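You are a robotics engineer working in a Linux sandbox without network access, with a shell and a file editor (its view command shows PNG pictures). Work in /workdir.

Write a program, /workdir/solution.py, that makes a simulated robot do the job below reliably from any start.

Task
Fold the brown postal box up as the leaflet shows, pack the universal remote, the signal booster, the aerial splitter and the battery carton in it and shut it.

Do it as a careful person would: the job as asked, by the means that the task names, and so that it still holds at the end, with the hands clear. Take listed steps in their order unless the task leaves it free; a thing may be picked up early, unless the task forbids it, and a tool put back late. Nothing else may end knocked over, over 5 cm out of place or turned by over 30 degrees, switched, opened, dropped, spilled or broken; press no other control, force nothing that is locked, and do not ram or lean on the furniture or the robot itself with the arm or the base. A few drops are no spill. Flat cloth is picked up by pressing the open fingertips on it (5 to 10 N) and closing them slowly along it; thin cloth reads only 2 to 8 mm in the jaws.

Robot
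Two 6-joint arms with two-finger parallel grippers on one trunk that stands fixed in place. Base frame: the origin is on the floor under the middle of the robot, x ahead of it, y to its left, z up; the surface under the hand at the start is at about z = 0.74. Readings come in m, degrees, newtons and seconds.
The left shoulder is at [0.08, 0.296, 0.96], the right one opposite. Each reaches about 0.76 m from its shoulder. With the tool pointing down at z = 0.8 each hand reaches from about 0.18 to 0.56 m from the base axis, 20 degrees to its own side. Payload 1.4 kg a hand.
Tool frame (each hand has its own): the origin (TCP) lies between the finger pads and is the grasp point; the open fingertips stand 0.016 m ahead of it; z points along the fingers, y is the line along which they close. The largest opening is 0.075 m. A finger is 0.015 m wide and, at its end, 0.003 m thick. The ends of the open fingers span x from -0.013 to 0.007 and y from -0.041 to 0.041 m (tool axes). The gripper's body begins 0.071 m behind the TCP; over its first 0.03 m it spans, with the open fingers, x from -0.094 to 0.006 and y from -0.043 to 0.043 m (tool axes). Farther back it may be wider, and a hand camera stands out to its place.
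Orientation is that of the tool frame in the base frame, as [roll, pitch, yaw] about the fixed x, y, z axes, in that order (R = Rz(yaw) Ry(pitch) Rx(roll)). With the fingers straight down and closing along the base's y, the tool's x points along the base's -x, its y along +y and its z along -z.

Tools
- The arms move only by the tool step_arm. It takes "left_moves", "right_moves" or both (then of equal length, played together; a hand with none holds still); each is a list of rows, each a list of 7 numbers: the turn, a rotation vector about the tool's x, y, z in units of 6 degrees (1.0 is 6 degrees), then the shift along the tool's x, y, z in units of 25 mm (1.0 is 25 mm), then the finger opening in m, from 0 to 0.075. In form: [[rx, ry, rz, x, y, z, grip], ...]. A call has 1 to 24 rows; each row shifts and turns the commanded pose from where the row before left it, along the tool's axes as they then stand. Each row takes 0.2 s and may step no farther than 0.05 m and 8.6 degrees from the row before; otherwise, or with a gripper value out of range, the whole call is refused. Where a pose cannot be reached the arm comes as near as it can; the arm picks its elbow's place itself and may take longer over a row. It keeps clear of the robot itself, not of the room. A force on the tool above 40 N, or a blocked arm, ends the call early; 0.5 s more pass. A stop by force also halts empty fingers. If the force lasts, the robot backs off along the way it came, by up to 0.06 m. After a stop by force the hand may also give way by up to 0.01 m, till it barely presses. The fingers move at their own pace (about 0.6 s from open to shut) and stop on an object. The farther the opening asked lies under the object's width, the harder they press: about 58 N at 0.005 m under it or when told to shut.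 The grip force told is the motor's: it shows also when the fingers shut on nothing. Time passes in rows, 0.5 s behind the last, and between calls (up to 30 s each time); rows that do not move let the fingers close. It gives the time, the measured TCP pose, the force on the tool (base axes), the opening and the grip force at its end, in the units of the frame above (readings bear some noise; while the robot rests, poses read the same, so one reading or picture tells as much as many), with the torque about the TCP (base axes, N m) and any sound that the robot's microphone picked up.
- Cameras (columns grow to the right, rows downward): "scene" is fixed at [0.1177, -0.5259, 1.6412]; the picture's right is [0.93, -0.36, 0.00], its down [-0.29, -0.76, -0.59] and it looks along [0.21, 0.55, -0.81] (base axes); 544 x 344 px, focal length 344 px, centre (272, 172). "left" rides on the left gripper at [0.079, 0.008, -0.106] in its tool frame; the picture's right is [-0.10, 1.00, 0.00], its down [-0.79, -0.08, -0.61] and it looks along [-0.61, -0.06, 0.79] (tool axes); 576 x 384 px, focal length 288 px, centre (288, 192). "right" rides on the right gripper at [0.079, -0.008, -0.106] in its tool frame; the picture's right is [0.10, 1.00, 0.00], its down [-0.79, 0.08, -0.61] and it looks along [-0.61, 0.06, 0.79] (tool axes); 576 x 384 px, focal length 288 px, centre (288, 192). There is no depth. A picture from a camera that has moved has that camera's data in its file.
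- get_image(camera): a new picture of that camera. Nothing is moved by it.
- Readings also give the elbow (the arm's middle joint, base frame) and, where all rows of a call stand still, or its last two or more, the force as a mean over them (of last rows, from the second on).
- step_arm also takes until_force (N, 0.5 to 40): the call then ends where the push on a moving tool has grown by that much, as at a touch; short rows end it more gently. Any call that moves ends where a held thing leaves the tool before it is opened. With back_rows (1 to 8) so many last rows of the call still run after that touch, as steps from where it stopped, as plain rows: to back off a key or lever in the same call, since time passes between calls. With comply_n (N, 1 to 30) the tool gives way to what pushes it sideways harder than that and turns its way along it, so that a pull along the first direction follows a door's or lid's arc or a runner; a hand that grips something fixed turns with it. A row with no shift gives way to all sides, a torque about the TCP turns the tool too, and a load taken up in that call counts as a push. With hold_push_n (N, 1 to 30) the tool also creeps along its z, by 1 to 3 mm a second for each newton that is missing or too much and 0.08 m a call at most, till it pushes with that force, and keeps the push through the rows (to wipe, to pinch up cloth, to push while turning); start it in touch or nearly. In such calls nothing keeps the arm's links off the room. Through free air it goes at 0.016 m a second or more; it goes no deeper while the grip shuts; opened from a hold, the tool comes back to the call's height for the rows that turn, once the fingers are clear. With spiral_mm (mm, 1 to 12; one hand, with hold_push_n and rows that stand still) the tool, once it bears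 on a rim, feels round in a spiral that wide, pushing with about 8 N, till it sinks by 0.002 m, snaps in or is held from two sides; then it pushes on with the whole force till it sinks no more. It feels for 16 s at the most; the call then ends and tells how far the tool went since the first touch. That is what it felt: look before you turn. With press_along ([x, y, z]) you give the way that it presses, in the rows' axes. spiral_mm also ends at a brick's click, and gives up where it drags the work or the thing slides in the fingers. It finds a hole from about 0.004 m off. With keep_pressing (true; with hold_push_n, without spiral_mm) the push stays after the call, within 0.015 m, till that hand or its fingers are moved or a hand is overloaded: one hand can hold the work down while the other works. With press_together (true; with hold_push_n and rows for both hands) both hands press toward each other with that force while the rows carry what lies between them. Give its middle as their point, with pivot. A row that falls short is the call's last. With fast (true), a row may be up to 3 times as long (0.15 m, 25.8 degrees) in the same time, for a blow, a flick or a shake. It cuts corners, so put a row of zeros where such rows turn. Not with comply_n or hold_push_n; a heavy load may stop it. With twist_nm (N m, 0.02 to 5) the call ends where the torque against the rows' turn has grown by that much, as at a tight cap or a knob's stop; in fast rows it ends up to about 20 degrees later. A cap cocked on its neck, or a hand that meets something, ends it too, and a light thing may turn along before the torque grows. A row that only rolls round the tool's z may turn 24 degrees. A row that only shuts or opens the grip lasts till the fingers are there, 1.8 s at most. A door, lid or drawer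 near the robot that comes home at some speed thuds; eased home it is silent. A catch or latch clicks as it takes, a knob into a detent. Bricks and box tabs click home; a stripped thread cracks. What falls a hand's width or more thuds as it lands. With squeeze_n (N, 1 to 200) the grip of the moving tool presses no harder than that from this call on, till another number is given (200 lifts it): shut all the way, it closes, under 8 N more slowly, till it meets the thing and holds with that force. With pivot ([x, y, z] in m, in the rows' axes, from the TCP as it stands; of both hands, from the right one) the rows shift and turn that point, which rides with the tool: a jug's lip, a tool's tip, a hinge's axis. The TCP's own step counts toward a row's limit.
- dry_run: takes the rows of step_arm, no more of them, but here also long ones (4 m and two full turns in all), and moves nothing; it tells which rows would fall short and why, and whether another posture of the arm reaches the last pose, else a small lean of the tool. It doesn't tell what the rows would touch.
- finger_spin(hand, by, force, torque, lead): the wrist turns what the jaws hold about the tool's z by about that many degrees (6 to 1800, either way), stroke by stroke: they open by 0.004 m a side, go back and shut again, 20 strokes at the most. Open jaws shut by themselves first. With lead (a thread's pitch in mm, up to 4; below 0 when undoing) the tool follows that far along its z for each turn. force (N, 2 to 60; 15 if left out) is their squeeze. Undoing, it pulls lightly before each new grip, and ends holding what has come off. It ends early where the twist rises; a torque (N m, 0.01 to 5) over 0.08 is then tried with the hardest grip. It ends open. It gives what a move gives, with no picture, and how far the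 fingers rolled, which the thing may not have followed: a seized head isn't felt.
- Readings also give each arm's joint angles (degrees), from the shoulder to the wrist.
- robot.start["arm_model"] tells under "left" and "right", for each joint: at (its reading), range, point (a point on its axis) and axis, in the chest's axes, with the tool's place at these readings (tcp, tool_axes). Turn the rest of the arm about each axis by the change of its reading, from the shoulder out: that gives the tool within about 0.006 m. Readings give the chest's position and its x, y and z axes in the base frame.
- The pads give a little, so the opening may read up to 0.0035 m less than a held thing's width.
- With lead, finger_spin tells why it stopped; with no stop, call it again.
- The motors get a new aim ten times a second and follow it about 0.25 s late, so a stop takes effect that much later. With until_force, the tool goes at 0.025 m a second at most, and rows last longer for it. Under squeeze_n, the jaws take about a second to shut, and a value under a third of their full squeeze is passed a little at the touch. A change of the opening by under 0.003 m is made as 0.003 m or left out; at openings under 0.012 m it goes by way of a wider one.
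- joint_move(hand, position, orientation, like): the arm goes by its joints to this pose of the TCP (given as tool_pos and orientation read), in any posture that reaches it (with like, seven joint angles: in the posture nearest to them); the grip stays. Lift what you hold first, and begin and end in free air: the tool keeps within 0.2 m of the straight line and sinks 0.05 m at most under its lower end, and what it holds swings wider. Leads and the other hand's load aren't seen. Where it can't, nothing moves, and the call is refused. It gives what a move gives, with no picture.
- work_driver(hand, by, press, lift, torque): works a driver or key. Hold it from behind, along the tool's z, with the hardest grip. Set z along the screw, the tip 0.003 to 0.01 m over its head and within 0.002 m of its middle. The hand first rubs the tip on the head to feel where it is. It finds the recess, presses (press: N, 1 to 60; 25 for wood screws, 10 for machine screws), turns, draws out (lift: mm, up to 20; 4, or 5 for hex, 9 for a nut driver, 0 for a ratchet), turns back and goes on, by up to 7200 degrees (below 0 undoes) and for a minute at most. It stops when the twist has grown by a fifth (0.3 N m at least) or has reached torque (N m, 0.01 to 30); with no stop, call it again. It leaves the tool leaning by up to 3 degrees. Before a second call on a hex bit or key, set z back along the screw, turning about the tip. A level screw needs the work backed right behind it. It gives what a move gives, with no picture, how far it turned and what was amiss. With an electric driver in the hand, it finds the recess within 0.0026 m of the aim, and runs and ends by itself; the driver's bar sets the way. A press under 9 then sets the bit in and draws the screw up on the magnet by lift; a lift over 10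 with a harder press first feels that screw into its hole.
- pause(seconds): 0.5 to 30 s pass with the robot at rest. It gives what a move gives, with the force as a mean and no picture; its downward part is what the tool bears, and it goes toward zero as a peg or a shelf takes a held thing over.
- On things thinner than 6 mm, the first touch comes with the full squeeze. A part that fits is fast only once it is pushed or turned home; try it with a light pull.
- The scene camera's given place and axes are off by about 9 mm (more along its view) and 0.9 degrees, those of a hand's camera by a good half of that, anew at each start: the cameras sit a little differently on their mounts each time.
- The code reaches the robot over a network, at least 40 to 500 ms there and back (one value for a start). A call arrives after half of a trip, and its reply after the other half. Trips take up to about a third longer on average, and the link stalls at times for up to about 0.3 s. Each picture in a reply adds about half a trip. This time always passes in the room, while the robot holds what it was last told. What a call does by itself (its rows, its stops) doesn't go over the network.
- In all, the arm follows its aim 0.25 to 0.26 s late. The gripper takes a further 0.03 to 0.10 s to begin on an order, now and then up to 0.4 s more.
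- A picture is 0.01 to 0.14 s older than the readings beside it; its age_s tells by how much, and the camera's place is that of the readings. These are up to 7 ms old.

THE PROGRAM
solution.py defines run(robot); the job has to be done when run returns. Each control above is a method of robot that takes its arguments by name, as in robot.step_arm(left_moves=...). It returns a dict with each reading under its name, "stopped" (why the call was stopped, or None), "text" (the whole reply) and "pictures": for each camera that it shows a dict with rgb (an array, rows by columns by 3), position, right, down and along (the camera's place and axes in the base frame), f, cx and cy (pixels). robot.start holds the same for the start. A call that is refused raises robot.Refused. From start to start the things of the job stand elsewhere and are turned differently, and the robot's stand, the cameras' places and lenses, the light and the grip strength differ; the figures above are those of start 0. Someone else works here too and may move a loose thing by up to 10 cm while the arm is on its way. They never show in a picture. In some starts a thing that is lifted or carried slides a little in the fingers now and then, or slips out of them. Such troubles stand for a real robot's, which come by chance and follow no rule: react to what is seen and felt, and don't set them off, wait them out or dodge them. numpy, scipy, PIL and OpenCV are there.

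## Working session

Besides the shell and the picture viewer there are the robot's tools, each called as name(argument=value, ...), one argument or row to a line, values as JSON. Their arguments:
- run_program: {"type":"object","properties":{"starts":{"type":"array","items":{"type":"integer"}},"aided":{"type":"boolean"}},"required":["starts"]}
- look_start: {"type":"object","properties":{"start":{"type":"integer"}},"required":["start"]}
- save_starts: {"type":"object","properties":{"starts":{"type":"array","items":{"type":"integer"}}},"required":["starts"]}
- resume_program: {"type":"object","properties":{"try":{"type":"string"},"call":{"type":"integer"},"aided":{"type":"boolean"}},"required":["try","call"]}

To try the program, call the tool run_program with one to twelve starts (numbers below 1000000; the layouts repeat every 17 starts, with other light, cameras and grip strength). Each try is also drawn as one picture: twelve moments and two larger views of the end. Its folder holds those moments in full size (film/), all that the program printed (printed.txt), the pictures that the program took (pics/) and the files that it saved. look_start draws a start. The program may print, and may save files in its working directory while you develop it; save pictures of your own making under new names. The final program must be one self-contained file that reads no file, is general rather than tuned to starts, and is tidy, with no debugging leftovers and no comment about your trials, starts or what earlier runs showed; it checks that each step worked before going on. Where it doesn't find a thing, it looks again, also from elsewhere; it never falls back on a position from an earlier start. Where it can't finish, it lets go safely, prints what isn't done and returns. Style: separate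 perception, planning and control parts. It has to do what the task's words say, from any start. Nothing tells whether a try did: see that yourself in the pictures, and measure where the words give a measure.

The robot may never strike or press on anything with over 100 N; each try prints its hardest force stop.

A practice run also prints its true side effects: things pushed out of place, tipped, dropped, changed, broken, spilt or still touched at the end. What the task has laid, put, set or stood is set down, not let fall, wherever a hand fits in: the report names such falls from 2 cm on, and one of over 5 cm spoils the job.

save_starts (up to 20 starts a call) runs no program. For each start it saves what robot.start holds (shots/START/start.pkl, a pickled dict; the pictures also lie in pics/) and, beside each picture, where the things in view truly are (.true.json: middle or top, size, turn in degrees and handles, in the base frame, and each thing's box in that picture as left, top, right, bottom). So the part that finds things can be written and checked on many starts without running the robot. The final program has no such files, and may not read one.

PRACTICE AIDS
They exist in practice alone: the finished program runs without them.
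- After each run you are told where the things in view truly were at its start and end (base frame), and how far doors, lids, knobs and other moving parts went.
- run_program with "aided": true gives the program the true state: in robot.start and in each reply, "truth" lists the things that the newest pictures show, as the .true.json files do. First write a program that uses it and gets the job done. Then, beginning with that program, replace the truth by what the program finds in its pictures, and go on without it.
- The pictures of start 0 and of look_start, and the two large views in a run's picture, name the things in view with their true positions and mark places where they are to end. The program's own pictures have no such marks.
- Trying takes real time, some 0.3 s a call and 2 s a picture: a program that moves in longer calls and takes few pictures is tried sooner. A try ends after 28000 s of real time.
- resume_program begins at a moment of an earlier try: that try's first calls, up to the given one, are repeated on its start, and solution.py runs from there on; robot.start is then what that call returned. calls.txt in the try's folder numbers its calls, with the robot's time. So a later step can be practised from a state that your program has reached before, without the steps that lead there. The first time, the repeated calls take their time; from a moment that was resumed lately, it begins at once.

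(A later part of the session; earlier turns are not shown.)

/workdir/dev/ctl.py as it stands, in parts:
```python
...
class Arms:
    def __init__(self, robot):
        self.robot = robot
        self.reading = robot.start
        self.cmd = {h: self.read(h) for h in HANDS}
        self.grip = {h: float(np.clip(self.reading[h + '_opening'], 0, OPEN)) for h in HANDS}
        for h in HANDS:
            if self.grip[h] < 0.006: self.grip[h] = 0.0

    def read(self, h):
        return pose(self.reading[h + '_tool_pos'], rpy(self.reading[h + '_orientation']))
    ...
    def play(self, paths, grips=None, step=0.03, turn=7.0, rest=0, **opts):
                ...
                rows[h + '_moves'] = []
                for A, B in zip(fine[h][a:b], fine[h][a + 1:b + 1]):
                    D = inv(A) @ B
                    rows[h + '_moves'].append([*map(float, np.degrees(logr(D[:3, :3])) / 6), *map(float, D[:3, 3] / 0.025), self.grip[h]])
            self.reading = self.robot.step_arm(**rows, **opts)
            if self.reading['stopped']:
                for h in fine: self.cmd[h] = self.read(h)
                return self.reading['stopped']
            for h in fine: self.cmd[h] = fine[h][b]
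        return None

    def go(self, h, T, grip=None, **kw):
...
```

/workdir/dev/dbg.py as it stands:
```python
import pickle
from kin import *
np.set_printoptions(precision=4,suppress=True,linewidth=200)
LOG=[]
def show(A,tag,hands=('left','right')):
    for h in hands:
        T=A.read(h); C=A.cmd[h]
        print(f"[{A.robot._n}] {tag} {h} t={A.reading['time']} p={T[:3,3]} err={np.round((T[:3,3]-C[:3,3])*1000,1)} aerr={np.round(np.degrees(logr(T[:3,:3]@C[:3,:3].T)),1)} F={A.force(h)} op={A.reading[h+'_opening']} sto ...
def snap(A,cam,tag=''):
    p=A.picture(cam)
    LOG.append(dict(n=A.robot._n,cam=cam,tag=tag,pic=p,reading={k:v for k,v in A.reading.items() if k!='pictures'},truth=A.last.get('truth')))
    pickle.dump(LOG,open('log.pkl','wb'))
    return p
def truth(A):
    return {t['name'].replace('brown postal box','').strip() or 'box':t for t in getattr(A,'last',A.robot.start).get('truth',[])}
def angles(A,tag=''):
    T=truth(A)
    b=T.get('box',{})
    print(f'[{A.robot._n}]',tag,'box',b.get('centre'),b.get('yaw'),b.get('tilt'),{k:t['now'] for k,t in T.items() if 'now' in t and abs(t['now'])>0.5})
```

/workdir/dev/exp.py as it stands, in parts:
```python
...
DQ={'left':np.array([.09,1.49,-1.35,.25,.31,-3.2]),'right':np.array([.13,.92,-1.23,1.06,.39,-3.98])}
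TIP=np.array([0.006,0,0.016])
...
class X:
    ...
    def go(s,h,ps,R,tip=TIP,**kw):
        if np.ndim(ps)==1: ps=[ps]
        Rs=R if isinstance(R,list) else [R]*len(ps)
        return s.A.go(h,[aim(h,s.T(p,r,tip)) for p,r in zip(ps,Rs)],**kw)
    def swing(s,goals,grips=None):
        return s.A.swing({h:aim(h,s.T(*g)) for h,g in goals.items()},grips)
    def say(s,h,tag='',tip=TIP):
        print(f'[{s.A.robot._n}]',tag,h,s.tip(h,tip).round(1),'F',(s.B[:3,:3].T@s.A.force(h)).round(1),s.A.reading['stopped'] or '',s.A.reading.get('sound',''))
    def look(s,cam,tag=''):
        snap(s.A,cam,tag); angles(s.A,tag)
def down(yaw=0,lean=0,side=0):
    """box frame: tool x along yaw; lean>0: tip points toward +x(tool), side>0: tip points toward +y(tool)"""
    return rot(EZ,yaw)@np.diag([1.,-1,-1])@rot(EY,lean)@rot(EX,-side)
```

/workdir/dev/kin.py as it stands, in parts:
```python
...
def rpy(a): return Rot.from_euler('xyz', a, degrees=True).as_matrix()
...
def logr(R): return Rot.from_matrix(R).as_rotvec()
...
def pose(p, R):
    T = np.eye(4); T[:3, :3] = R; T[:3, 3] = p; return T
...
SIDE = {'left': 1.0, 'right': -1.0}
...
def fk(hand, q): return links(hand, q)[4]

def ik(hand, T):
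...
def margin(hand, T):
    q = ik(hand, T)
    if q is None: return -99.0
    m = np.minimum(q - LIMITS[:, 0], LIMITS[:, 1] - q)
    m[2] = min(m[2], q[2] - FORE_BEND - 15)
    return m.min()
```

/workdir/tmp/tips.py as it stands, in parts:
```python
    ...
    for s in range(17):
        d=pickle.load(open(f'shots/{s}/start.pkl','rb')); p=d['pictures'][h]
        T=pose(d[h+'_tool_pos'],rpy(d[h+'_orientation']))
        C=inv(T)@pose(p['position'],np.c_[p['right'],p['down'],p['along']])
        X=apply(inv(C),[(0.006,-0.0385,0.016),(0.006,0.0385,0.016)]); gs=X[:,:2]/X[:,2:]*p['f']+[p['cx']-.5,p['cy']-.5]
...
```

View /workdir/tmp/a.png

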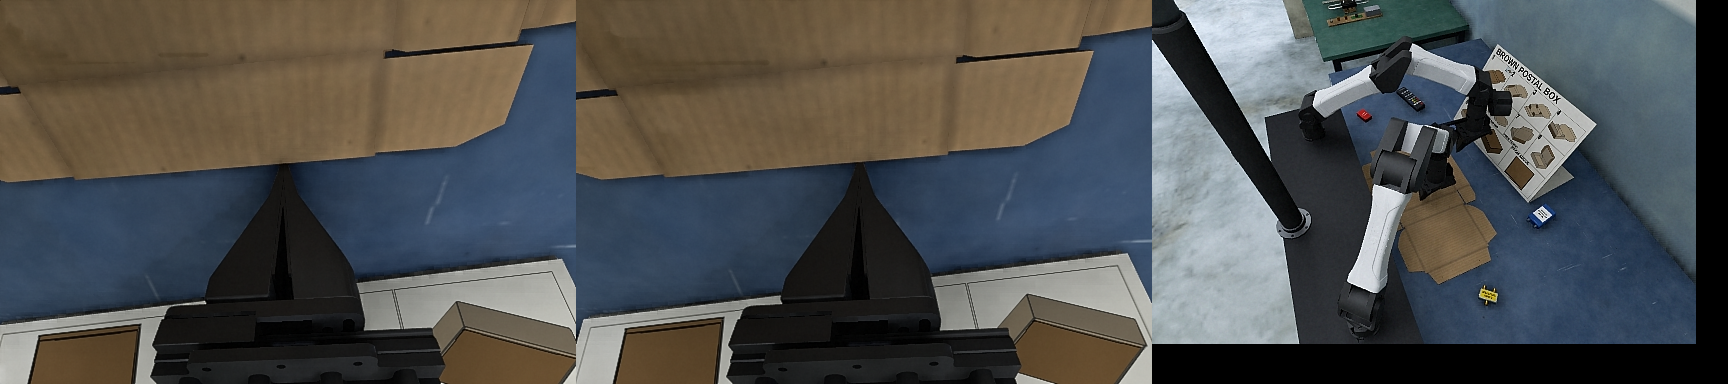

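```bash
cd /workdir; cat > solution.py <<'E'
import sys; sys.path.insert(0,'/workdir/dev')
from exp import *
def run(robot):
    x=X(robot); A=x.A
    RL=down(0,3); RR=down(0)
    x.swing({'left':([-165,-30,60],RL),'right':([20,65,60],RR)},{'left':0,'right':0})
    x.go('right',[20,65,15],RR)
    for z in (6,3,0,-3,-6,-9): x.go('right',[20,65,z],RR,step=0.004,rest=2); x.say('right',z)
    x.go('left',[-162,-30,10],RL,rest=2); x.say('left')
    for z in (0,-3,-6,-9,-12): x.go('left',[-162,-30,z],RL,rest=2); x.say('left',z)
    for u in (-155,-150,-146,-142,-138): x.go('left',[u,-30,-9],RL,rest=2,step=0.003); x.say('left',u)
    x.look('left','contact')
    for a in (0,10,20,35,50,70,90):
        r=36
        p=[-101.5-r*np.cos(np.radians(a)),-30,50*np.sin(np.radians(a*.7))-4]
        x.go('left',p,RL,step=0.003,rest=2); x.say('left',a); x.look('left')
    x.go('left',[-150,-30,40],RL,rest=2); x.look('left','released')
    for a in (110,130,150):
        p=[-101.5-38*np.cos(np.radians(a)),-30,38*np.sin(np.radians(a))]
        x.go('left',[[-105,-30,38],p],RL,step=0.008,rest=1); x.say('left',a); x.look('left')
        x.go('left',[[-105,-30,38],[-150,-30,40]],RL,rest=2); x.look('left','released')
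    robot.pause(seconds=20); x.look('left','later'); x.look('scene')
E
```

```text
(no output)
```

run_program(
  starts=[0],
  aided=true,
)

```text
start 0: the program ran to its end; ended at 78 s after 51 calls; force stops 0; side effects: wj box is still touched; picture: runs/005_start0/film.png
truly, at the start (base frame, m): brown postal box middle [0.321, 0.082, 0.741], turned -177.0 degrees; universal remote middle [0.435, 0.46, 0.749], turned -163.0 degrees; brown postal box inside top [0.321, 0.081, 0.743], turned -177.0 degrees; signal booster middle [0.614, -0.173, 0.751], turned -76.0 degrees; aerial splitter middle [0.363, -0.322, 0.748], turned 140.0 degrees; battery carton middle [0.243, 0.437, 0.748], turned -157.0 degrees; brown postal box inner wall middle [0.312, 0.244, 0.741], turned to -0.0 degrees (shut 90.0, open 0.0); brown postal box wall top middle [0.314, 0.216, 0.741], turned to -0.0 degrees (shut 90.0, open 0.0); brown postal box lid flap middle [0.337, -0.221, 0.741], turned to 0.0 degrees (shut 90.0, open 0.0); brown postal box front wall middle [0.315, 0.188, 0.741], turned to -0.0 degrees (shut 90.0, open 0.0); brown postal box left front ear middle [0.441, 0.196, 0.741], turned to -0.0 degrees (shut 90.0, open 0.0); brown postal box right front ear middle [0.189, 0.183, 0.741], turned to -0.0 degrees (shut 90.0, open 0.0); brown postal box left side middle [0.447, 0.089, 0.741], turned to 0.0 degrees (shut 90.0, open 0.0); brown postal box right side middle [0.195, 0.075, 0.741], turned to 0.0 degrees (shut 90.0, open 0.0); brown postal box right lid wing middle [0.217, -0.134, 0.741], turned to 0.0 degrees (shut 90.0, open 0.0); brown postal box lid middle [0.332, -0.125, 0.741], turned to 0.0 degrees (shut 90.0, open 0.0)
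truly, at the end (base frame, m): brown postal box middle [0.32, 0.083, 0.741], turned -177.0 degrees; universal remote middle [0.435, 0.46, 0.749], turned -163.0 degrees; brown postal box inside top [0.32, 0.081, 0.743], turned -177.0 degrees; signal booster middle [0.614, -0.173, 0.751], turned -76.0 degrees; aerial splitter middle [0.363, -0.322, 0.748], turned 140.0 degrees; battery carton middle [0.243, 0.437, 0.748], turned -157.0 degrees; brown postal box back wall middle [0.325, -0.023, 0.741], turned to 0.0 degrees (shut 90.0, open 0.0); brown postal box left side middle [0.446, 0.089, 0.742], turned to 1.1 degrees (shut 90.0, open 0.0); brown postal box left front ear middle [0.44, 0.197, 0.742], turned to 0.0 degrees (shut 90.0, open 0.0); brown postal box right side middle [0.194, 0.076, 0.741], turned to 0.0 degrees (shut 90.0, open 0.0); brown postal box lid middle [0.331, -0.124, 0.741], turned to -0.0 degrees (shut 90.0, open 0.0); brown postal box left back ear middle [0.451, -0.016, 0.742], turned to 0.0 degrees (shut 90.0, open 0.0); brown postal box front wall middle [0.314, 0.189, 0.742], turned to -0.0 degrees (shut 90.0, open 0.0); brown postal box right lid wing middle [0.215, -0.134, 0.741], turned to 0.0 degrees (shut 90.0, open 0.0); leaflet middle [0.673, 0.108, 0.873], turned -81.0 degrees; brown postal box left lid wing middle [0.447, -0.121, 0.742], turned to 0.0 degrees (shut 90.0, open 0.0)
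truly, parts that move: brown postal box inner wall turns from 90 (shut) to 0 (open) degrees: -0 at the start, -0 to -0 on the way, 0 at the end; brown postal box wall top turns from 90 (shut) to 0 (open) degrees: -0 at the start, -0 to -0 on the way, 0 at the end; brown postal box lid flap turns from 90 (shut) to 0 (open) degrees: 0 at the start, 0 to 0 on the way, 0 at the end; brown postal box front wall turns from 90 (shut) to 0 (open) degrees: -0 at the start, -0 to -0 on the way, -0 at the end; brown postal box left front ear turns from 90 (shut) to 0 (open) degrees: -0 at the start, -0 to -0 on the way, 0 at the end; brown postal box right front ear turns from 90 (shut) to 0 (open) degrees: -0 at the start, -0 to -0 on the way, -0 at the end; brown postal box left side turns from 90 (shut) to 0 (open) degrees: 0 at the start, 0 to 1.1 on the way, 1.1 at the end; brown postal box right side turns from 90 (shut) to 0 (open) degrees: 0 at the start, 0 to 0 on the way, 0 at the end
[4] 6 right [19.7 66.2  7.7] F [0.1 0.5 1.7]  
[5] 3 right [19.7 65.6  4.7] F [0.2 0.3 1.5]  
[6] 0 right [19.9 66.2  2.1] F [0.1 0.4 3.6]  
[7] -3 right [20.  66.1  1.6] F [2.8 2.8 7.6]  
[8] -6 right [21.  65.5  1. ] F [ 1.   2.6 12.8]  
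[9] -9 right [21.3 66.   0.5] F [ 0.5  2.4 16.9]  
[10]  left [-162.5  -32.    13.6] F [ 0.5 -0.7  1.2]  
[11] 0 left [-163.   -32.3    3.2] F [ 0.2 -0.2  1.5]  
[12] -3 left [-162.2  -32.1   -0.1] F [ 0.2 -0.2  1.8]  
[13] -6 left [-161.9  -32.5   -3.2] F [ 6.  -2.7  1.3]  
[14] -9 left [-162.4  -31.7   -5.4] F [ 0.1 -0.6  1.8]  
[15] -12 left [-162.3  -31.6   -6.4] F [-3.8  0.5  7.7]  
[16] -155 left [-161.1  -31.3   -6.2] F [-7.2  0.9  6.5]  
[17] -150 left [-160.8  -31.3   -6.2] F [-7.8  0.4  7.2]  
[18] -146 left [-160.1  -31.1   -6.5] F [-8.1 -0.1  7.9]  
[19] -142 left [-160.   -31.    -6.6] F [-8.8 -0.7  8.6]  
[20] -138 left [-159.9  -31.    -6.7] F [-9.2 -0.5  8.9]  
[21] contact box [0.321, 0.082, 0.741] -177.0 0 {}
[22] 0 left [-147.5  -30.6   -4.7] F [-3.9  0.2  1.3]  
[23]  box [0.32, 0.082, 0.741] -177.0 0 {}
[24] 10 left [-147.9  -30.6   -3.3] F [-2.1 -0.7 -2.1]  
[25]  box [0.32, 0.082, 0.741] -177.0 0 {}
[26] 20 left [-137.1  -31.9    4.9] F [-6.   2.5 -1.5]  
[27]  box [0.32, 0.082, 0.741] -177.0 0 {'left side': 1.1}
[28] 35 left [-131.2  -32.    14. ] F [-6.   2.7 -1.8]  
[29]  box [0.32, 0.082, 0.741] -177.0 0 {'left side': 1.1}
[30] 50 left [-125.4  -32.4   22.6] F [-5.6  2.5 -1.5]  
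[31]  box [0.32, 0.082, 0.741] -177.0 0 {'left side': 1.1}
[32] 70 left [-113.   -33.3   32.5] F [-5.2  1.7 -0.9]  
[33]  box [0.32, 0.082, 0.741] -177.0 0 {'left side': 1.1}
[34] 90 left [-100.6  -32.7   39. ] F [-5.1  2.1 -1.2]  
[35]  box [0.32, 0.082, 0.741] -177.0 0 {'left side': 1.1}
[37] released box [0.32, 0.082, 0.741] -177.0 0 {'left side': 1.1}
[38] 110 left [-87.1 -32.1  34.3] F [-5.4  1.4 -1.3]  
[39]  box [0.32, 0.082, 0.741] -177.0 0 {'left side': 1.1}
[41] released box [0.32, 0.082, 0.741] -177.0 0 {'left side': 1.1}
[42] 130 left [-75.2 -32.8  28.7] F [-4.1  1.4 -2. ]  
[43]  box [0.32, 0.082, 0.741] -177.0 0 {'left side': 1.1}
[45] released box [0.32, 0.083, 0.741] -177.0 0 {'left side': 1.1}
[46] 150 left [-67.2 -32.   18.3] F [-4.6  1.9 -2. ]  
[47]  box [0.32, 0.083, 0.741] -177.0 0 {'left side': 1.1}
[49] released box [0.32, 0.083, 0.741] -177.0 0 {'left side': 1.1}
[51] later box [0.32, 0.083, 0.741] -177.0 0 {'left side': 1.1}
[52]  box [0.32, 0.083, 0.741] -177.0 0 {'left side': 1.1}
```

```bash
cd /workdir; cat > tmp/stiff.py <<'E'
import sys; sys.path.insert(0,'/workdir/dev')
from kin import *
import pickle
np.set_printoptions(precision=2,suppress=True,linewidth=200)
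H=pickle.load(open(sys.argv[1],'rb'))
def jac(h,q):
    T=fk(h,q);J=np.zeros((6,6))
    for i in range(6):
        d=np.zeros(6);d[i]=1e-3;U=fk(h,q+d)
        J[:3,i]=(U[:3,3]-T[:3,3])/np.radians(1e-3);J[3:,i]=logr(U[:3,:3]@T[:3,:3].T)/np.radians(1e-3)
    return J
for h in SIDE:
    D=[];TT=[]
    for cmd,r in H:
        q=ik(h,pose(r[h+'_tool_pos'],rpy(r[h+'_orientation']))); qc=ik(h,cmd[h])
        W=np.r_[r.get(h+'_mean force',r[h+'_wrist_force']),r[h+'_torque']]
        D.append(np.radians(q-qc));TT.append(jac(h,q).T@W)
    D=np.array(D);TT=np.array(TT)
    for i in range(6):
        a=np.polyfit(D[:,i],TT[:,i],1); print(h,i+1,a,'res',np.std(TT[:,i]-np.polyval(a,D[:,i])).round(3),'range deg',np.degrees([D[:,i].min(),D[:,i].max()]))
E
python3 - <<'E'
s=open('/workdir/dev/ctl.py').read()
s=s.replace("            for h in fine: self.cmd[h] = fine[h][b]\n","            for h in fine: self.cmd[h] = fine[h][b]\n            self.hist.append((dict(self.cmd), {k: v for k, v in self.reading.items() if k not in ('truth', 'text')}))\n").replace("        self.reading = robot.start\n","        self.reading = robot.start\n        self.hist = []\n")
open('/workdir/dev/ctl.py','w').write(s)
s=open('/workdir/dev/kin.py').read()
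s+='''
def jacobian(hand, q):
    T = fk(hand, q); J = np.zeros((6, 6))
    for i in range(6):
        U = fk(hand, q + 1e-3 * np.eye(6)[i])
        J[:, i] = np.r_[U[:3, 3] - T[:3, 3], logr(U[:3, :3] @ T[:3, :3].T)] / np.radians(1e-3)
    return J
'''
open('/workdir/dev/kin.py','w').write(s)
E
cat > solution.py <<'E'
import sys; sys.path.insert(0,'/workdir/dev')
from exp import *
def run(robot):
    x=X(robot); A=x.A
    RL=down(0,3); RR=down(0)
    x.swing({'left':([-100,-130,60],RL),'right':([20,65,60],RR)},{'left':0,'right':0})
    x.go('right',[20,65,15],RR)
    for z in (0,-9): x.go('right',[20,65,z],RR,step=0.004,rest=2)
    for d in [(10,0),(20,0),(30,0),(0,0),(-15,0),(-30,0),(0,0),(0,15),(0,30),(0,0),(0,-15),(0,-30),(0,0)]:
        x.go('right',[20+d[0],65+d[1],-10],RR,step=0.01,rest=3); x.say('right',d)
    for y in (10,-10,0): x.go('right',[20,65,-10],down(y),rest=3)
    RL=down(0,3)
    x.go('left',[-162,-30,40],RL,rest=2)
    x.go('left',[-162,-30,10],RL,rest=2)
    x.go('left',[-160,-30,-12],RL,rest=2); x.say('left')
    for u,z,l in [(-150,-12,5),(-135,-10,9),(-125,-8,11),(-120,-6,12),(-118,-4,12),(-118,-2,12),(-118,1,12),(-118,5,12),(-118,10,12),(-118,16,11),(-116,24,10),(-110,30,8)]:
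        x.go('left',[u,-30,z],down(0,l),rest=2,step=0.004); x.say('left',(u,z)); 
        if z>=-6: x.look('left')
    pickle.dump(A.hist,open('hist.pkl','wb'))
E
```

```text
(no output)
```

run_program(
  starts=[0],
  aided=true,
)

```text
start 0: the program ran to its end; ended at 59 s after 44 calls; force stops 0; side effects: wj box is still touched; picture: runs/006_start0/film.png
truly, at the start (base frame, m): brown postal box middle [0.321, 0.082, 0.741], turned -177.0 degrees; universal remote middle [0.435, 0.46, 0.749], turned -163.0 degrees; brown postal box inside top [0.321, 0.081, 0.743], turned -177.0 degrees; signal booster middle [0.614, -0.173, 0.751], turned -76.0 degrees; aerial splitter middle [0.363, -0.322, 0.748], turned 140.0 degrees; battery carton middle [0.243, 0.437, 0.748], turned -157.0 degrees; brown postal box inner wall middle [0.312, 0.244, 0.741], turned to -0.0 degrees (shut 90.0, open 0.0); brown postal box wall top middle [0.314, 0.216, 0.741], turned to -0.0 degrees (shut 90.0, open 0.0); brown postal box lid flap middle [0.337, -0.221, 0.741], turned to 0.0 degrees (shut 90.0, open 0.0); brown postal box front wall middle [0.315, 0.188, 0.741], turned to -0.0 degrees (shut 90.0, open 0.0); brown postal box left front ear middle [0.441, 0.196, 0.741], turned to -0.0 degrees (shut 90.0, open 0.0); brown postal box right front ear middle [0.189, 0.183, 0.741], turned to -0.0 degrees (shut 90.0, open 0.0); brown postal box left side middle [0.447, 0.089, 0.741], turned to 0.0 degrees (shut 90.0, open 0.0); brown postal box right side middle [0.195, 0.075, 0.741], turned to 0.0 degrees (shut 90.0, open 0.0); brown postal box right lid wing middle [0.217, -0.134, 0.741], turned to 0.0 degrees (shut 90.0, open 0.0); brown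 postal box lid middle [0.332, -0.125, 0.741], turned to 0.0 degrees (shut 90.0, open 0.0)
truly, at the end (base frame, m): brown postal box middle [0.317, 0.086, 0.741], turned -176.0 degrees; universal remote middle [0.435, 0.46, 0.749], turned -163.0 degrees; brown postal box inside top [0.317, 0.085, 0.743], turned -176.0 degrees; signal booster middle [0.614, -0.173, 0.751], turned -76.0 degrees; aerial splitter middle [0.363, -0.322, 0.748], turned 140.0 degrees; battery carton middle [0.243, 0.437, 0.748], turned -157.0 degrees; brown postal box back wall middle [0.325, -0.02, 0.742], turned to 0.0 degrees (shut 90.0, open 0.0); brown postal box left side middle [0.443, 0.096, 0.741], turned to 0.0 degrees (shut 90.0, open 0.0); brown postal box left front ear middle [0.435, 0.203, 0.742], turned to 0.0 degrees (shut 90.0, open 0.0); brown postal box right side middle [0.191, 0.077, 0.742], turned to 0.0 degrees (shut 90.0, open 0.0); brown postal box left back ear middle [0.451, -0.01, 0.742], turned to 0.0 degrees (shut 90.0, open 0.0); brown postal box lid middle [0.333, -0.12, 0.742], turned to -0.0 degrees (shut 90.0, open 0.0); brown postal box front wall middle [0.309, 0.192, 0.742], turned to -0.0 degrees (shut 90.0, open 0.0); brown postal box wall top middle [0.307, 0.22, 0.742], turned to 0.0 degrees (shut 90.0, open 0.0); brown postal box right lid wing middle [0.217, -0.132, 0.742], turned to 0.0 degrees (shut 90.0, open 0.0); brown postal box inner wall middle [0.305, 0.247, 0.742], turned to -0.0 degrees (shut 90.0, open 0.0)
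truly, parts that move: brown postal box inner wall turns from 90 (shut) to 0 (open) degrees: -0 at the start, -0 to -0 on the way, -0 at the end; brown postal box wall top turns from 90 (shut) to 0 (open) degrees: -0 at the start, -0 to -0 on the way, 0 at the end; brown postal box lid flap turns from 90 (shut) to 0 (open) degrees: 0 at the start, 0 to 0 on the way, 0 at the end; brown postal box front wall turns from 90 (shut) to 0 (open) degrees: -0 at the start, -0 to -0 on the way, -0 at the end; brown postal box left front ear turns from 90 (shut) to 0 (open) degrees: -0 at the start, -0 to -0 on the way, 0 at the end; brown postal box right front ear turns from 90 (shut) to 0 (open) degrees: -0 at the start, -0 to -0 on the way, -0 at the end; brown postal box left side turns from 90 (shut) to 0 (open) degrees: 0 at the start, 0 to 0.1 on the way, 0 at the end; brown postal box right side turns from 90 (shut) to 0 (open) degrees: 0 at the start, 0 to 0 on the way, 0 at the end
[6] (10, 0) right [23.5 65.6 -0.3] F [-5.8  2.  22.1]  
[7] (20, 0) right [25.5 66.  -0.7] F [-7.6  2.8 22.6]  
[8] (30, 0) right [26.7 65.9 -1.3] F [-8.3  3.9 25.1]  
[9] (0, 0) right [21.9 65.4  0.3] F [-0.1  2.8 18.4]  
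[10] (-15, 0) right [18.8 67.3  0.8] F [ 4.2  2.5 14.8]  
[11] (-30, 0) right [13.  67.5  1.9] F [ 7.3  2.5 11.1]  
[12] (0, 0) right [17.8 65.   0.3] F [-5.   1.  20.2]  
[13] (0, 15) right [17.  67.1 -0. ] F [-2.7 -2.2 19.5]  
[14] (0, 30) right [16.2 70.   0.3] F [-1.5 -4.8 16.8]  
[15] (0, 0) right [18.1 65.   0.3] F [-2.2  3.6 19.9]  
[16] (0, -15) right [18.7 63.5  0.2] F [-2.5  6.  19.2]  
[17] (0, -30) right [20.7 59.1  0.7] F [-2.4  7.9 18.6]  
[18] (0, 0) right [19.4 61.5  0.6] F [-3.6 -0.7 19.5]  
[24]  left [-157.5  -32.6   -6.4] F [-3.5  0.6  7.3]  
[25] (-150, -12) left [-155.5  -32.1   -6.3] F [-2.1 -0.1  9.3]  
[26] (-135, -10) left [-153.7  -32.    -6.2] F [-7.1 -0.2 11.3]  
[27] (-125, -8) left [-153.1  -31.5   -6.4] F [-9.6 -0.8 12.1]  
[28] (-120, -6) left [-152.9  -31.6   -6.6] F [-10.2  -0.9  12.6]  
[29]  box [0.322, 0.087, 0.741] -177.0 0 {}
[30] (-118, -4) left [-152.7  -31.5   -6. ] F [-11.2  -1.   10.6]  
[31]  box [0.322, 0.087, 0.741] -177.0 0 {}
[32] (-118, -2) left [-152.9  -31.3   -5.6] F [-10.4  -1.1   8.2]  
[33]  box [0.322, 0.087, 0.741] -177.0 0 {}
[34] (-118, 1) left [-143.5  -28.8   -4.5] F [ 0.3 -2.6  1.2]  
[35]  box [0.318, 0.086, 0.741] -176.0 0 {}
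[36] (-118, 5) left [-142.7  -28.2   -3.3] F [-6.9  0.8 -0.6]  
[37]  box [0.317, 0.086, 0.741] -176.0 0 {}
[38] (-118, 10) left [-119.7  -31.9    7.1] F [-3.3  0.9 -1.6]  
[39]  box [0.317, 0.086, 0.741] -176.0 0 {}
[40] (-118, 16) left [-115.9  -32.8   13.8] F [-6.4  2.5 -1.2]  
[41]  box [0.317, 0.086, 0.741] -176.0 0 {}
[42] (-116, 24) left [-113.9  -32.4   21.7] F [-6.5  2.7 -1.2]  
[43]  box [0.317, 0.086, 0.741] -176.0 0 {}
[44] (-110, 30) left [-107.8  -31.1   28.7] F [-5.7  2.  -1.3]  
[45]  box [0.317, 0.086, 0.741] -176.0 0 {}
```

```bash
cd /workdir; python3 tmp/stiff.py runs/006_start0/hist.pkl
```

```text
left 1 [301.45   0.25] res 0.246 range deg [-0.55 -0.  ]
left 2 [239.53   0.06] res 1.786 range deg [-1.17  0.73]
left 3 [294.74  -1.19] res 1.171 range deg [-0.63  0.61]
left 4 [14.74  0.03] res 0.728 range deg [-6.34  1.41]
left 5 [12.65 -0.05] res 0.066 range deg [-0.38  3.38]
left 6 [3.27 0.  ] res 0.048 range deg [-0.73 -0.28]
right 1 [261.48  -0.26] res 0.488 range deg [-0.61  0.22]
right 2 [468.33   0.59] res 0.96 range deg [-1.18 -0.09]
right 3 [296.85   0.81] res 0.768 range deg [-1.16  0.25]
right 4 [22.78 -0.21] res 0.312 range deg [-1.89  5.5 ]
right 5 [15.1  -0.02] res 0.067 range deg [-4.57  3.89]
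right 6 [ 7.34 -0.03] res 0.059 range deg [-2.37  1.63]
```

```bash
cd /workdir
cat >> dev/exp.py <<'E'
KJ=np.array([300,300,300,15,15,6.])
def aimf(h,T,F,tip):
    q=ik(h,T)
    if q is None or margin(h,T)<0: print('UNREACHABLE',h,T[:3,3],q)
    tau=jacobian(h,q).T@np.r_[F,np.cross(T[:3,:3]@tip,F)]
    return fk(h,q-DQ[h]+np.degrees(tau/KJ))
def gof(s,h,ps,R,F=(0,0,0),tip=TIP,**kw):
    if np.ndim(ps)==1: ps=[ps]
    Rs=R if isinstance(R,list) else [R]*len(ps)
    return s.A.go(h,[aimf(h,s.T(p,r,tip),s.B[:3,:3]@np.array(F,float),tip) for p,r in zip(ps,Rs)],**kw)
X.gof=gof
E
cat > solution.py <<'E'
import sys; sys.path.insert(0,'/workdir/dev')
from exp import *
def run(robot):
    x=X(robot); A=x.A
    RL=down(0,0,-55); RR=down(0)
    print(RL)
    tip=np.array([0,0.039,0.0145])
    x.swing({'left':([0,-215,80],RL,tip),'right':([0,0,60],RR)},{'left':0.075,'right':0})
    x.go('right',[0,0,15],RR)
    x.go('right',[0,0,-7],RR,step=0.004,rest=2); x.say('right')
    x.go('left',[0,-205,10],RL,tip,rest=2); x.say('left',tip=tip)
    for y in (-205,-195,-188,-184,-180,-175,-170,-160):
        x.gof('left',[0,y,-1],RL,(0,0,-2.5),tip,rest=2,step=0.004); x.say('left',y,tip)
        if y>-190: x.look('left')
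    for z in (5,10,20,30):
        x.gof('left',[0,-160,z],RL,(0,0,0),tip,rest=2,step=0.004); x.say('left',z,tip); x.look('left')
    x.go('left',[0,-215,30],RL,tip,rest=2); x.look('left','released')
E
```

```text
(no output)
```

run_program(
  starts=[0],
  aided=true,
)

```text
start 0: the program ran to its end; ended at 31 s after 28 calls; force stops 0; side effects: wj box is still touched; picture: runs/007_start0/film.png
truly, at the start (base frame, m): brown postal box middle [0.321, 0.082, 0.741], turned -177.0 degrees; universal remote middle [0.435, 0.46, 0.749], turned -163.0 degrees; brown postal box inside top [0.321, 0.081, 0.743], turned -177.0 degrees; signal booster middle [0.614, -0.173, 0.751], turned -76.0 degrees; aerial splitter middle [0.363, -0.322, 0.748], turned 140.0 degrees; battery carton middle [0.243, 0.437, 0.748], turned -157.0 degrees; brown postal box inner wall middle [0.312, 0.244, 0.741], turned to -0.0 degrees (shut 90.0, open 0.0); brown postal box wall top middle [0.314, 0.216, 0.741], turned to -0.0 degrees (shut 90.0, open 0.0); brown postal box lid flap middle [0.337, -0.221, 0.741], turned to 0.0 degrees (shut 90.0, open 0.0); brown postal box front wall middle [0.315, 0.188, 0.741], turned to -0.0 degrees (shut 90.0, open 0.0); brown postal box left front ear middle [0.441, 0.196, 0.741], turned to -0.0 degrees (shut 90.0, open 0.0); brown postal box right front ear middle [0.189, 0.183, 0.741], turned to -0.0 degrees (shut 90.0, open 0.0); brown postal box left side middle [0.447, 0.089, 0.741], turned to 0.0 degrees (shut 90.0, open 0.0); brown postal box right side middle [0.195, 0.075, 0.741], turned to 0.0 degrees (shut 90.0, open 0.0); brown postal box right lid wing middle [0.217, -0.134, 0.741], turned to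 0.0 degrees (shut 90.0, open 0.0); brown postal box lid middle [0.332, -0.125, 0.741], turned to 0.0 degrees (shut 90.0, open 0.0)
truly, at the end (base frame, m): brown postal box middle [0.321, 0.061, 0.741], turned -175.0 degrees; universal remote middle [0.435, 0.46, 0.749], turned -163.0 degrees; brown postal box inside top [0.321, 0.059, 0.743], turned -175.0 degrees; signal booster middle [0.614, -0.173, 0.751], turned -76.0 degrees; aerial splitter middle [0.363, -0.322, 0.748], turned 140.0 degrees; battery carton middle [0.243, 0.437, 0.748], turned -157.0 degrees; brown postal box inner wall middle [0.306, 0.222, 0.742], turned to 0.0 degrees (shut 90.0, open 0.0); brown postal box front wall middle [0.311, 0.167, 0.742], turned to 0.0 degrees (shut 90.0, open 0.0); brown postal box wall top middle [0.309, 0.194, 0.742], turned to 0.0 degrees (shut 90.0, open 0.0); brown postal box back wall middle [0.33, -0.045, 0.741], turned to 0.0 degrees (shut 90.0, open 0.0); brown postal box left side middle [0.447, 0.072, 0.742], turned to 0.0 degrees (shut 90.0, open 0.0); brown postal box right side middle [0.195, 0.049, 0.742], turned to 0.0 degrees (shut 90.0, open 0.0); brown postal box left front ear middle [0.437, 0.179, 0.742], turned to 0.0 degrees (shut 90.0, open 0.0); brown postal box right front ear middle [0.186, 0.156, 0.742], turned to 0.0 degrees (shut 90.0, open 0.0); brown postal box left back ear middle [0.456, -0.033, 0.742], turned to 0.0 degrees (shut 90.0, open 0.0); brown postal box right back ear middle [0.205, -0.056, 0.742], turned to 0.0 degrees (shut 90.0, open 0.0)
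truly, parts that move: brown postal box inner wall turns from 90 (shut) to 0 (open) degrees: -0 at the start, -0 to -0 on the way, 0 at the end; brown postal box wall top turns from 90 (shut) to 0 (open) degrees: -0 at the start, -0 to -0 on the way, 0 at the end; brown postal box lid flap turns from 90 (shut) to 0 (open) degrees: 0 at the start, 0 to 0 on the way, 0 at the end; brown postal box front wall turns from 90 (shut) to 0 (open) degrees: -0 at the start, -0 to -0 on the way, 0 at the end; brown postal box left front ear turns from 90 (shut) to 0 (open) degrees: -0 at the start, -0 to -0 on the way, 0 at the end; brown postal box right front ear turns from 90 (shut) to 0 (open) degrees: -0 at the start, -0 to -0 on the way, 0 at the end; brown postal box left side turns from 90 (shut) to 0 (open) degrees: 0 at the start, 0 to 0 on the way, 0 at the end; brown postal box right side turns from 90 (shut) to 0 (open) degrees: 0 at the start, 0 to 0 on the way, 0 at the end
[[ 1.      0.      0.    ]
 [ 0.     -0.5736  0.8192]
 [ 0.     -0.8192 -0.5736]]
[4]  right [ 1.4 -0.1  1.3] F [ 1.4  2.6 11.4]  
[5]  left [   2.6 -207.1   10.5] F [ 0.4 -0.2  1.4]  
[6] -205 left [   0.5 -207.9   -2.3] F [ 1.5 -0.3  3.2]  
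[7] -195 left [   0.8 -202.3   -2.5] F [ -2.6 -10.6  10.1]  
[8] -188 left [   1.1 -197.2   -2.5] F [ -2.2 -13.   12.1]  
[9]  box [0.321, 0.082, 0.741] -177.0 0 {}
[10] -184 left [   1.4 -193.2   -2.7] F [ -2.1 -13.2  11.9]  
[11]  box [0.321, 0.082, 0.741] -177.0 0 {}
[12] -180 left [   0.6 -189.3   -2.6] F [ -2.2 -12.9  12.3]  
[13]  box [0.321, 0.082, 0.741] -177.0 0 {}
[14] -175 left [   4.8 -181.9   -2.6] F [ 0.  -6.6  6.9]  
[15]  box [0.321, 0.076, 0.741] -176.0 0 {}
[16] -170 left [   5.7 -176.    -2.6] F [-1.1 -7.8  6.2]  
[17]  box [0.321, 0.07, 0.741] -176.0 0 {}
[18] -160 left [   5.9 -166.5   -2.6] F [-1.5 -8.7  6.4]  
[19]  box [0.321, 0.061, 0.741] -175.0 0 {}
[20] 5 left [   1.9 -165.8    0.3] F [-1.1 -3.5 -1.6]  
[21]  box [0.321, 0.061, 0.741] -175.0 0 {}
[22] 10 left [   0.2 -161.8    6.8] F [-1.7 -1.6 -2.5]  
[23]  box [0.321, 0.061, 0.741] -175.0 0 {}
[24] 20 left [   0.6 -162.    17.4] F [-0.7 -1.2 -2.4]  
[25]  box [0.321, 0.061, 0.741] -175.0 0 {}
[26] 30 left [   0.6 -161.8   27.8] F [-1.7 -0.9 -2.3]  
[27]  box [0.321, 0.061, 0.741] -175.0 0 {}
[29] released box [0.321, 0.061, 0.741] -175.0 0 {}
```

```bash
cd /workdir; python3 - <<'E'
from PIL import Image
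import glob
F=sorted(glob.glob('runs/007_start0/pics/*_left.png'))[1:]
M=Image.new('RGB',(1600,800))
for k,i in enumerate([2,4,6,7]):
    im=Image.open(F[i]).point(lambda v:255*(v/255)**0.7)
    if k==0: M.paste(im.resize((600,400)),(0,0))
    M.paste(im.crop((325,115,405,195)).resize((400,400),Image.BICUBIC),(400*k,400))
M.save('tmp/a.png')
E
```

```text
(no output)
```

View /workdir/tmp/a.png

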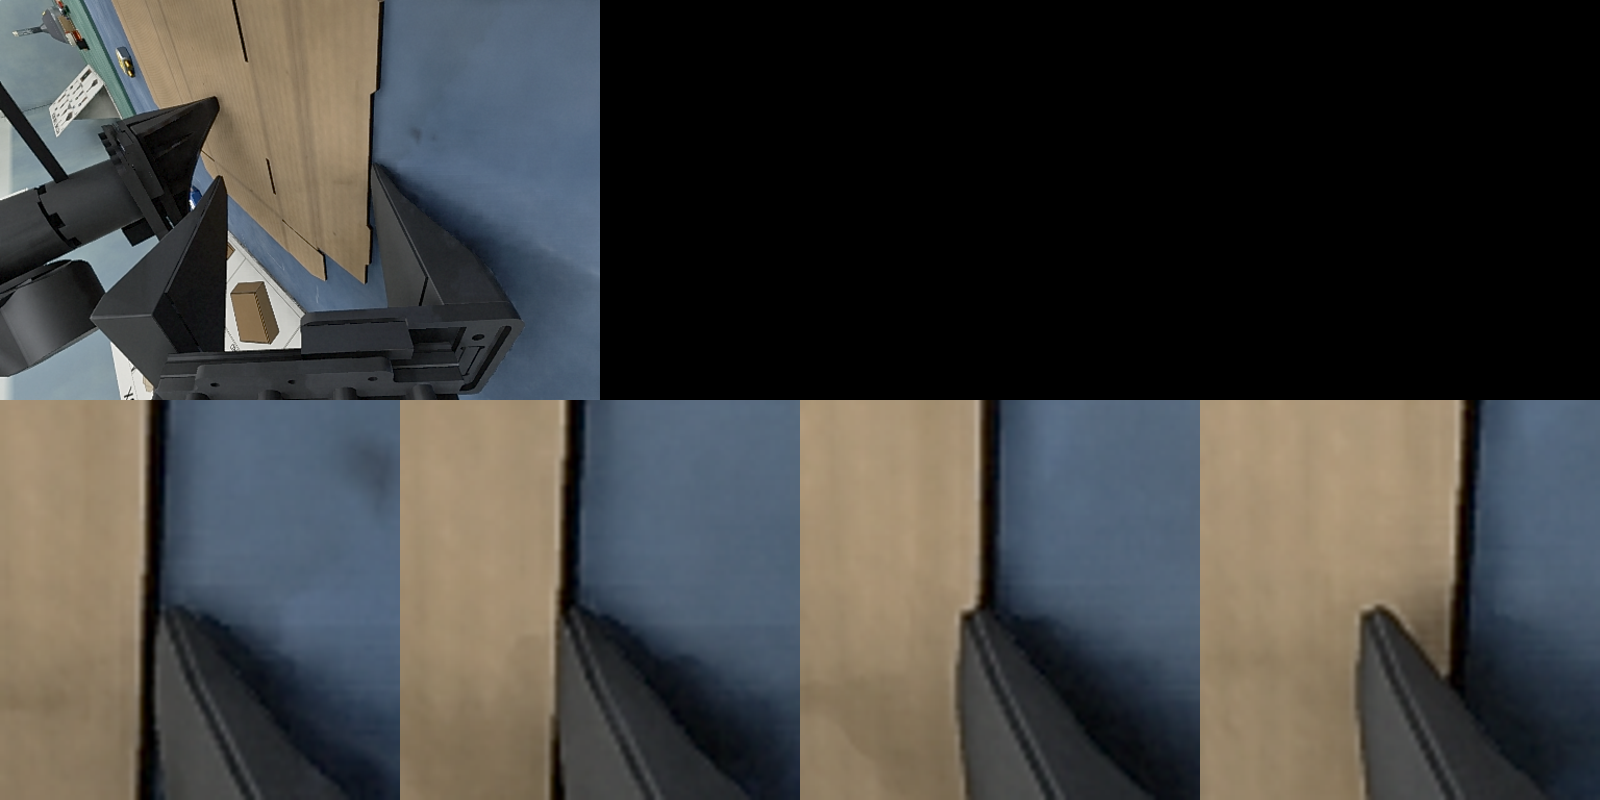

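```bash
cd /workdir; cat > solution.py <<'E'
import sys; sys.path.insert(0,'/workdir/dev')
from exp import *
def run(robot):
    x=X(robot); A=x.A
    RL=down(0,0,-55); RR=down(0,0,30)
    tip=np.array([0,0.039,0.0145]); t2=np.array([0,0,0.0145])
    x.swing({'left':([0,-215,80],RL,tip),'right':([0,0,60],RR,t2)},{'left':0.075,'right':0})
    x.go('right',[0,0,15],RR,t2)
    x.go('right',[0,0,0],RR,t2,step=0.004)
    x.gof('right',[0,0,0],RR,(0,-5,-22),t2,step=0.004,rest=2); x.say('right',tip=t2)
    x.go('left',[0,-195,10],RL,tip,rest=2); x.say('left',tip=tip)
    x.gof('left',[0,-193,-2],RL,(0,0,-1),tip,rest=2,step=0.004); x.say('left',0,tip)
    for F in ((0,4,-1),(0,8,-1),(0,12,-1)):
        x.gof('left',[0,-186,-2.5],RL,F,tip,rest=2,step=0.004); x.say('left',F,tip)
    x.look('left')
    for z in (2,6,10,15,20,25,30,40):
        x.gof('left',[0,-186+z*z/200,z],RL,(0,12,0),tip,rest=2,step=0.004); x.say('left',z,tip); x.look('left')
    x.go('left',[0,-215,30],RL,tip,rest=2); x.look('left','released')
E
```

```text
(no output)
```

run_program(
  starts=[0],
  aided=true,
)

```text
start 0: the program ran to its end; ended at 32 s after 28 calls; force stops 0; side effects: wj box is still touched; picture: runs/008_start0/film.png
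truly, at the start (base frame, m): brown postal box middle [0.321, 0.082, 0.741], turned -177.0 degrees; universal remote middle [0.435, 0.46, 0.749], turned -163.0 degrees; brown postal box inside top [0.321, 0.081, 0.743], turned -177.0 degrees; signal booster middle [0.614, -0.173, 0.751], turned -76.0 degrees; aerial splitter middle [0.363, -0.322, 0.748], turned 140.0 degrees; battery carton middle [0.243, 0.437, 0.748], turned -157.0 degrees; brown postal box inner wall middle [0.312, 0.244, 0.741], turned to -0.0 degrees (shut 90.0, open 0.0); brown postal box wall top middle [0.314, 0.216, 0.741], turned to -0.0 degrees (shut 90.0, open 0.0); brown postal box lid flap middle [0.337, -0.221, 0.741], turned to 0.0 degrees (shut 90.0, open 0.0); brown postal box front wall middle [0.315, 0.188, 0.741], turned to -0.0 degrees (shut 90.0, open 0.0); brown postal box left front ear middle [0.441, 0.196, 0.741], turned to -0.0 degrees (shut 90.0, open 0.0); brown postal box right front ear middle [0.189, 0.183, 0.741], turned to -0.0 degrees (shut 90.0, open 0.0); brown postal box left side middle [0.447, 0.089, 0.741], turned to 0.0 degrees (shut 90.0, open 0.0); brown postal box right side middle [0.195, 0.075, 0.741], turned to 0.0 degrees (shut 90.0, open 0.0); brown postal box right lid wing middle [0.217, -0.134, 0.741], turned to 0.0 degrees (shut 90.0, open 0.0); brown postal box lid middle [0.332, -0.125, 0.741], turned to 0.0 degrees (shut 90.0, open 0.0)
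truly, at the end (base frame, m): brown postal box middle [0.321, 0.085, 0.741], turned -177.0 degrees; universal remote middle [0.435, 0.46, 0.749], turned -163.0 degrees; brown postal box inside top [0.321, 0.083, 0.743], turned -177.0 degrees; signal booster middle [0.614, -0.173, 0.751], turned -76.0 degrees; aerial splitter middle [0.363, -0.322, 0.748], turned 140.0 degrees; battery carton middle [0.243, 0.437, 0.748], turned -157.0 degrees; brown postal box inner wall middle [0.312, 0.246, 0.743], turned to -1.1 degrees (shut 90.0, open 0.0); brown postal box back wall middle [0.326, -0.021, 0.741], turned to 0.0 degrees (shut 90.0, open 0.0); brown postal box wall top middle [0.313, 0.219, 0.742], turned to 3.8 degrees (shut 90.0, open 0.0); brown postal box front wall middle [0.315, 0.191, 0.742], turned to 0.1 degrees (shut 90.0, open 0.0); brown postal box left side middle [0.447, 0.092, 0.742], turned to 0.0 degrees (shut 90.0, open 0.0); brown postal box right side middle [0.195, 0.078, 0.742], turned to 0.0 degrees (shut 90.0, open 0.0); brown postal box left back ear middle [0.452, -0.014, 0.742], turned to 0.0 degrees (shut 90.0, open 0.0); brown postal box right front ear middle [0.189, 0.185, 0.742], turned to 0.0 degrees (shut 90.0, open 0.0); brown postal box left front ear middle [0.441, 0.199, 0.742], turned to 0.0 degrees (shut 90.0, open 0.0); brown postal box lid middle [0.332, -0.122, 0.741], turned to -0.0 degrees (shut 90.0, open 0.0)
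truly, parts that move: brown postal box inner wall turns from 90 (shut) to 0 (open) degrees: -0 at the start, -1.1 to 14.4 on the way, -1.1 at the end; brown postal box wall top turns from 90 (shut) to 0 (open) degrees: -0 at the start, -0 to 19.3 on the way, 3.8 at the end; brown postal box lid flap turns from 90 (shut) to 0 (open) degrees: 0 at the start, 0 to 0 on the way, 0 at the end; brown postal box front wall turns from 90 (shut) to 0 (open) degrees: -0 at the start, -0 to 9.2 on the way, 0.1 at the end; brown postal box left front ear turns from 90 (shut) to 0 (open) degrees: -0 at the start, -0 to -0 on the way, 0 at the end; brown postal box right front ear turns from 90 (shut) to 0 (open) degrees: -0 at the start, -0 to -0 on the way, 0 at the end; brown postal box left side turns from 90 (shut) to 0 (open) degrees: 0 at the start, 0 to 0 on the way, 0 at the end; brown postal box right side turns from 90 (shut) to 0 (open) degrees: 0 at the start, 0 to 0 on the way, 0 at the end
[5]  right [ 2.5  0.7 -0.1] F [ 0.   8.2 28.3]  
[6]  left [   2.4 -197.9    9.4] F [ 0.2 -0.4  1.3]  
[7] 0 left [   2.2 -195.8   -2.4] F [ 2.3 -1.2  4.9]  
[8] (0, 4, -1) left [   5.2 -190.3   -1.7] F [ -0.7 -12.6   5.5]  
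[9] (0, 8, -1) left [   5.  -189.8   -1.5] F [  0.8 -11.4   5.2]  
[10] (0, 12, -1) left [   5.2 -188.7   -1.5] F [  0.6 -15.3   6.4]  
[11]  box [0.321, 0.085, 0.741] -177.0 0 {}
[12] 2 left [   3.1 -189.2   -0.7] F [ -1.2 -15.5  -1.5]  
[13]  box [0.321, 0.085, 0.741] -177.0 0 {}
[14] 6 left [   2.6 -188.6    3.3] F [ -1.3 -12.9  -2.1]  
[15]  box [0.321, 0.085, 0.741] -177.0 0 {'inner wall': 1.0, 'wall top': 1.0}
[16] 10 left [   2.4 -188.7    6.6] F [ -0.3 -11.   -1.8]  
[17]  box [0.321, 0.085, 0.741] -177.0 0 {'inner wall': 1.9, 'wall top': 1.9, 'front wall': 1.2}
[18] 15 left [   2.5 -187.7   11.9] F [ -1.  -12.4  -1.4]  
[19]  box [0.321, 0.085, 0.741] -177.0 0 {'inner wall': 4.2, 'wall top': 4.3, 'front wall': 1.9}
[20] 20 left [   2.4 -186.7   17.2] F [ -1.2 -12.1  -1.6]  
[21]  box [0.321, 0.085, 0.741] -177.0 0 {'inner wall': 6.0, 'wall top': 6.2, 'front wall': 3.0}
[22] 25 left [   2.2 -185.    22.1] F [ -1.  -11.1  -0.6]  
[23]  box [0.321, 0.085, 0.741] -177.0 0 {'inner wall': 8.1, 'wall top': 8.5, 'front wall': 4.0}
[24] 30 left [   2.2 -182.6   29.3] F [ -1.8 -12.    0.7]  
[25]  box [0.321, 0.085, 0.741] -177.0 0 {'inner wall': 11.0, 'wall top': 11.4, 'front wall': 5.2}
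[26] 40 left [   1.8 -174.7   43. ] F [ -1.1 -10.6   1.4]  
[27]  box [0.321, 0.085, 0.741] -177.0 0 {'inner wall': 14.4, 'wall top': 19.3, 'front wall': 9.0}
[29] released box [0.321, 0.085, 0.741] -177.0 0 {'inner wall': -1.1, 'wall top': 3.8}
```

```bash
cd /workdir
cat > tmp/ortho2.py <<'E'
import sys; sys.path.insert(0,'/workdir/dev')
from kin import *
import pickle, cv2
def proj(p,X):
    d=X-p['position']; z=d@p['along']
    return np.stack([p['cx']+p['f']*(d@p['right'])/z-0.5,p['cy']+p['f']*(d@p['down'])/z-0.5],-1)
out=[]
for s in range(17):
    p=pickle.load(open(f'shots/{s}/start.pkl','rb'))['pictures']['scene']
    y,x=np.meshgrid(np.arange(.6,-.6,-.003),np.arange(.9,0,-.003))
    uv=proj(p,np.stack([x,y,0*x+.74],-1)).astype(np.float32)
    im=cv2.remap(p['rgb'],uv[...,0],uv[...,1],cv2.INTER_LINEAR)
    o=im.copy()
    for g in range(0,13): 
        k=int(g*100/3); cv2.line(o,(k,0),(k,999),(0,255,0),1); cv2.line(o,(0,k),(999,k),(0,255,0),1)
    im=cv2.addWeighted(o,.25,im,.75,0)
    for sy in (100,300): cv2.circle(im,(sy,280),int(530/3),(255,0,0),1)
    cv2.putText(im,str(s),(5,20),0,.7,(255,255,0),2)
    out.append(im)
out+=[0*im]*3
cv2.imwrite('tmp/a.png',np.vstack([np.hstack(out[i:i+4]) for i in range(0,20,4)])[...,::-1])
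E
python3 tmp/ortho2.py
```

```text
(no output)
```

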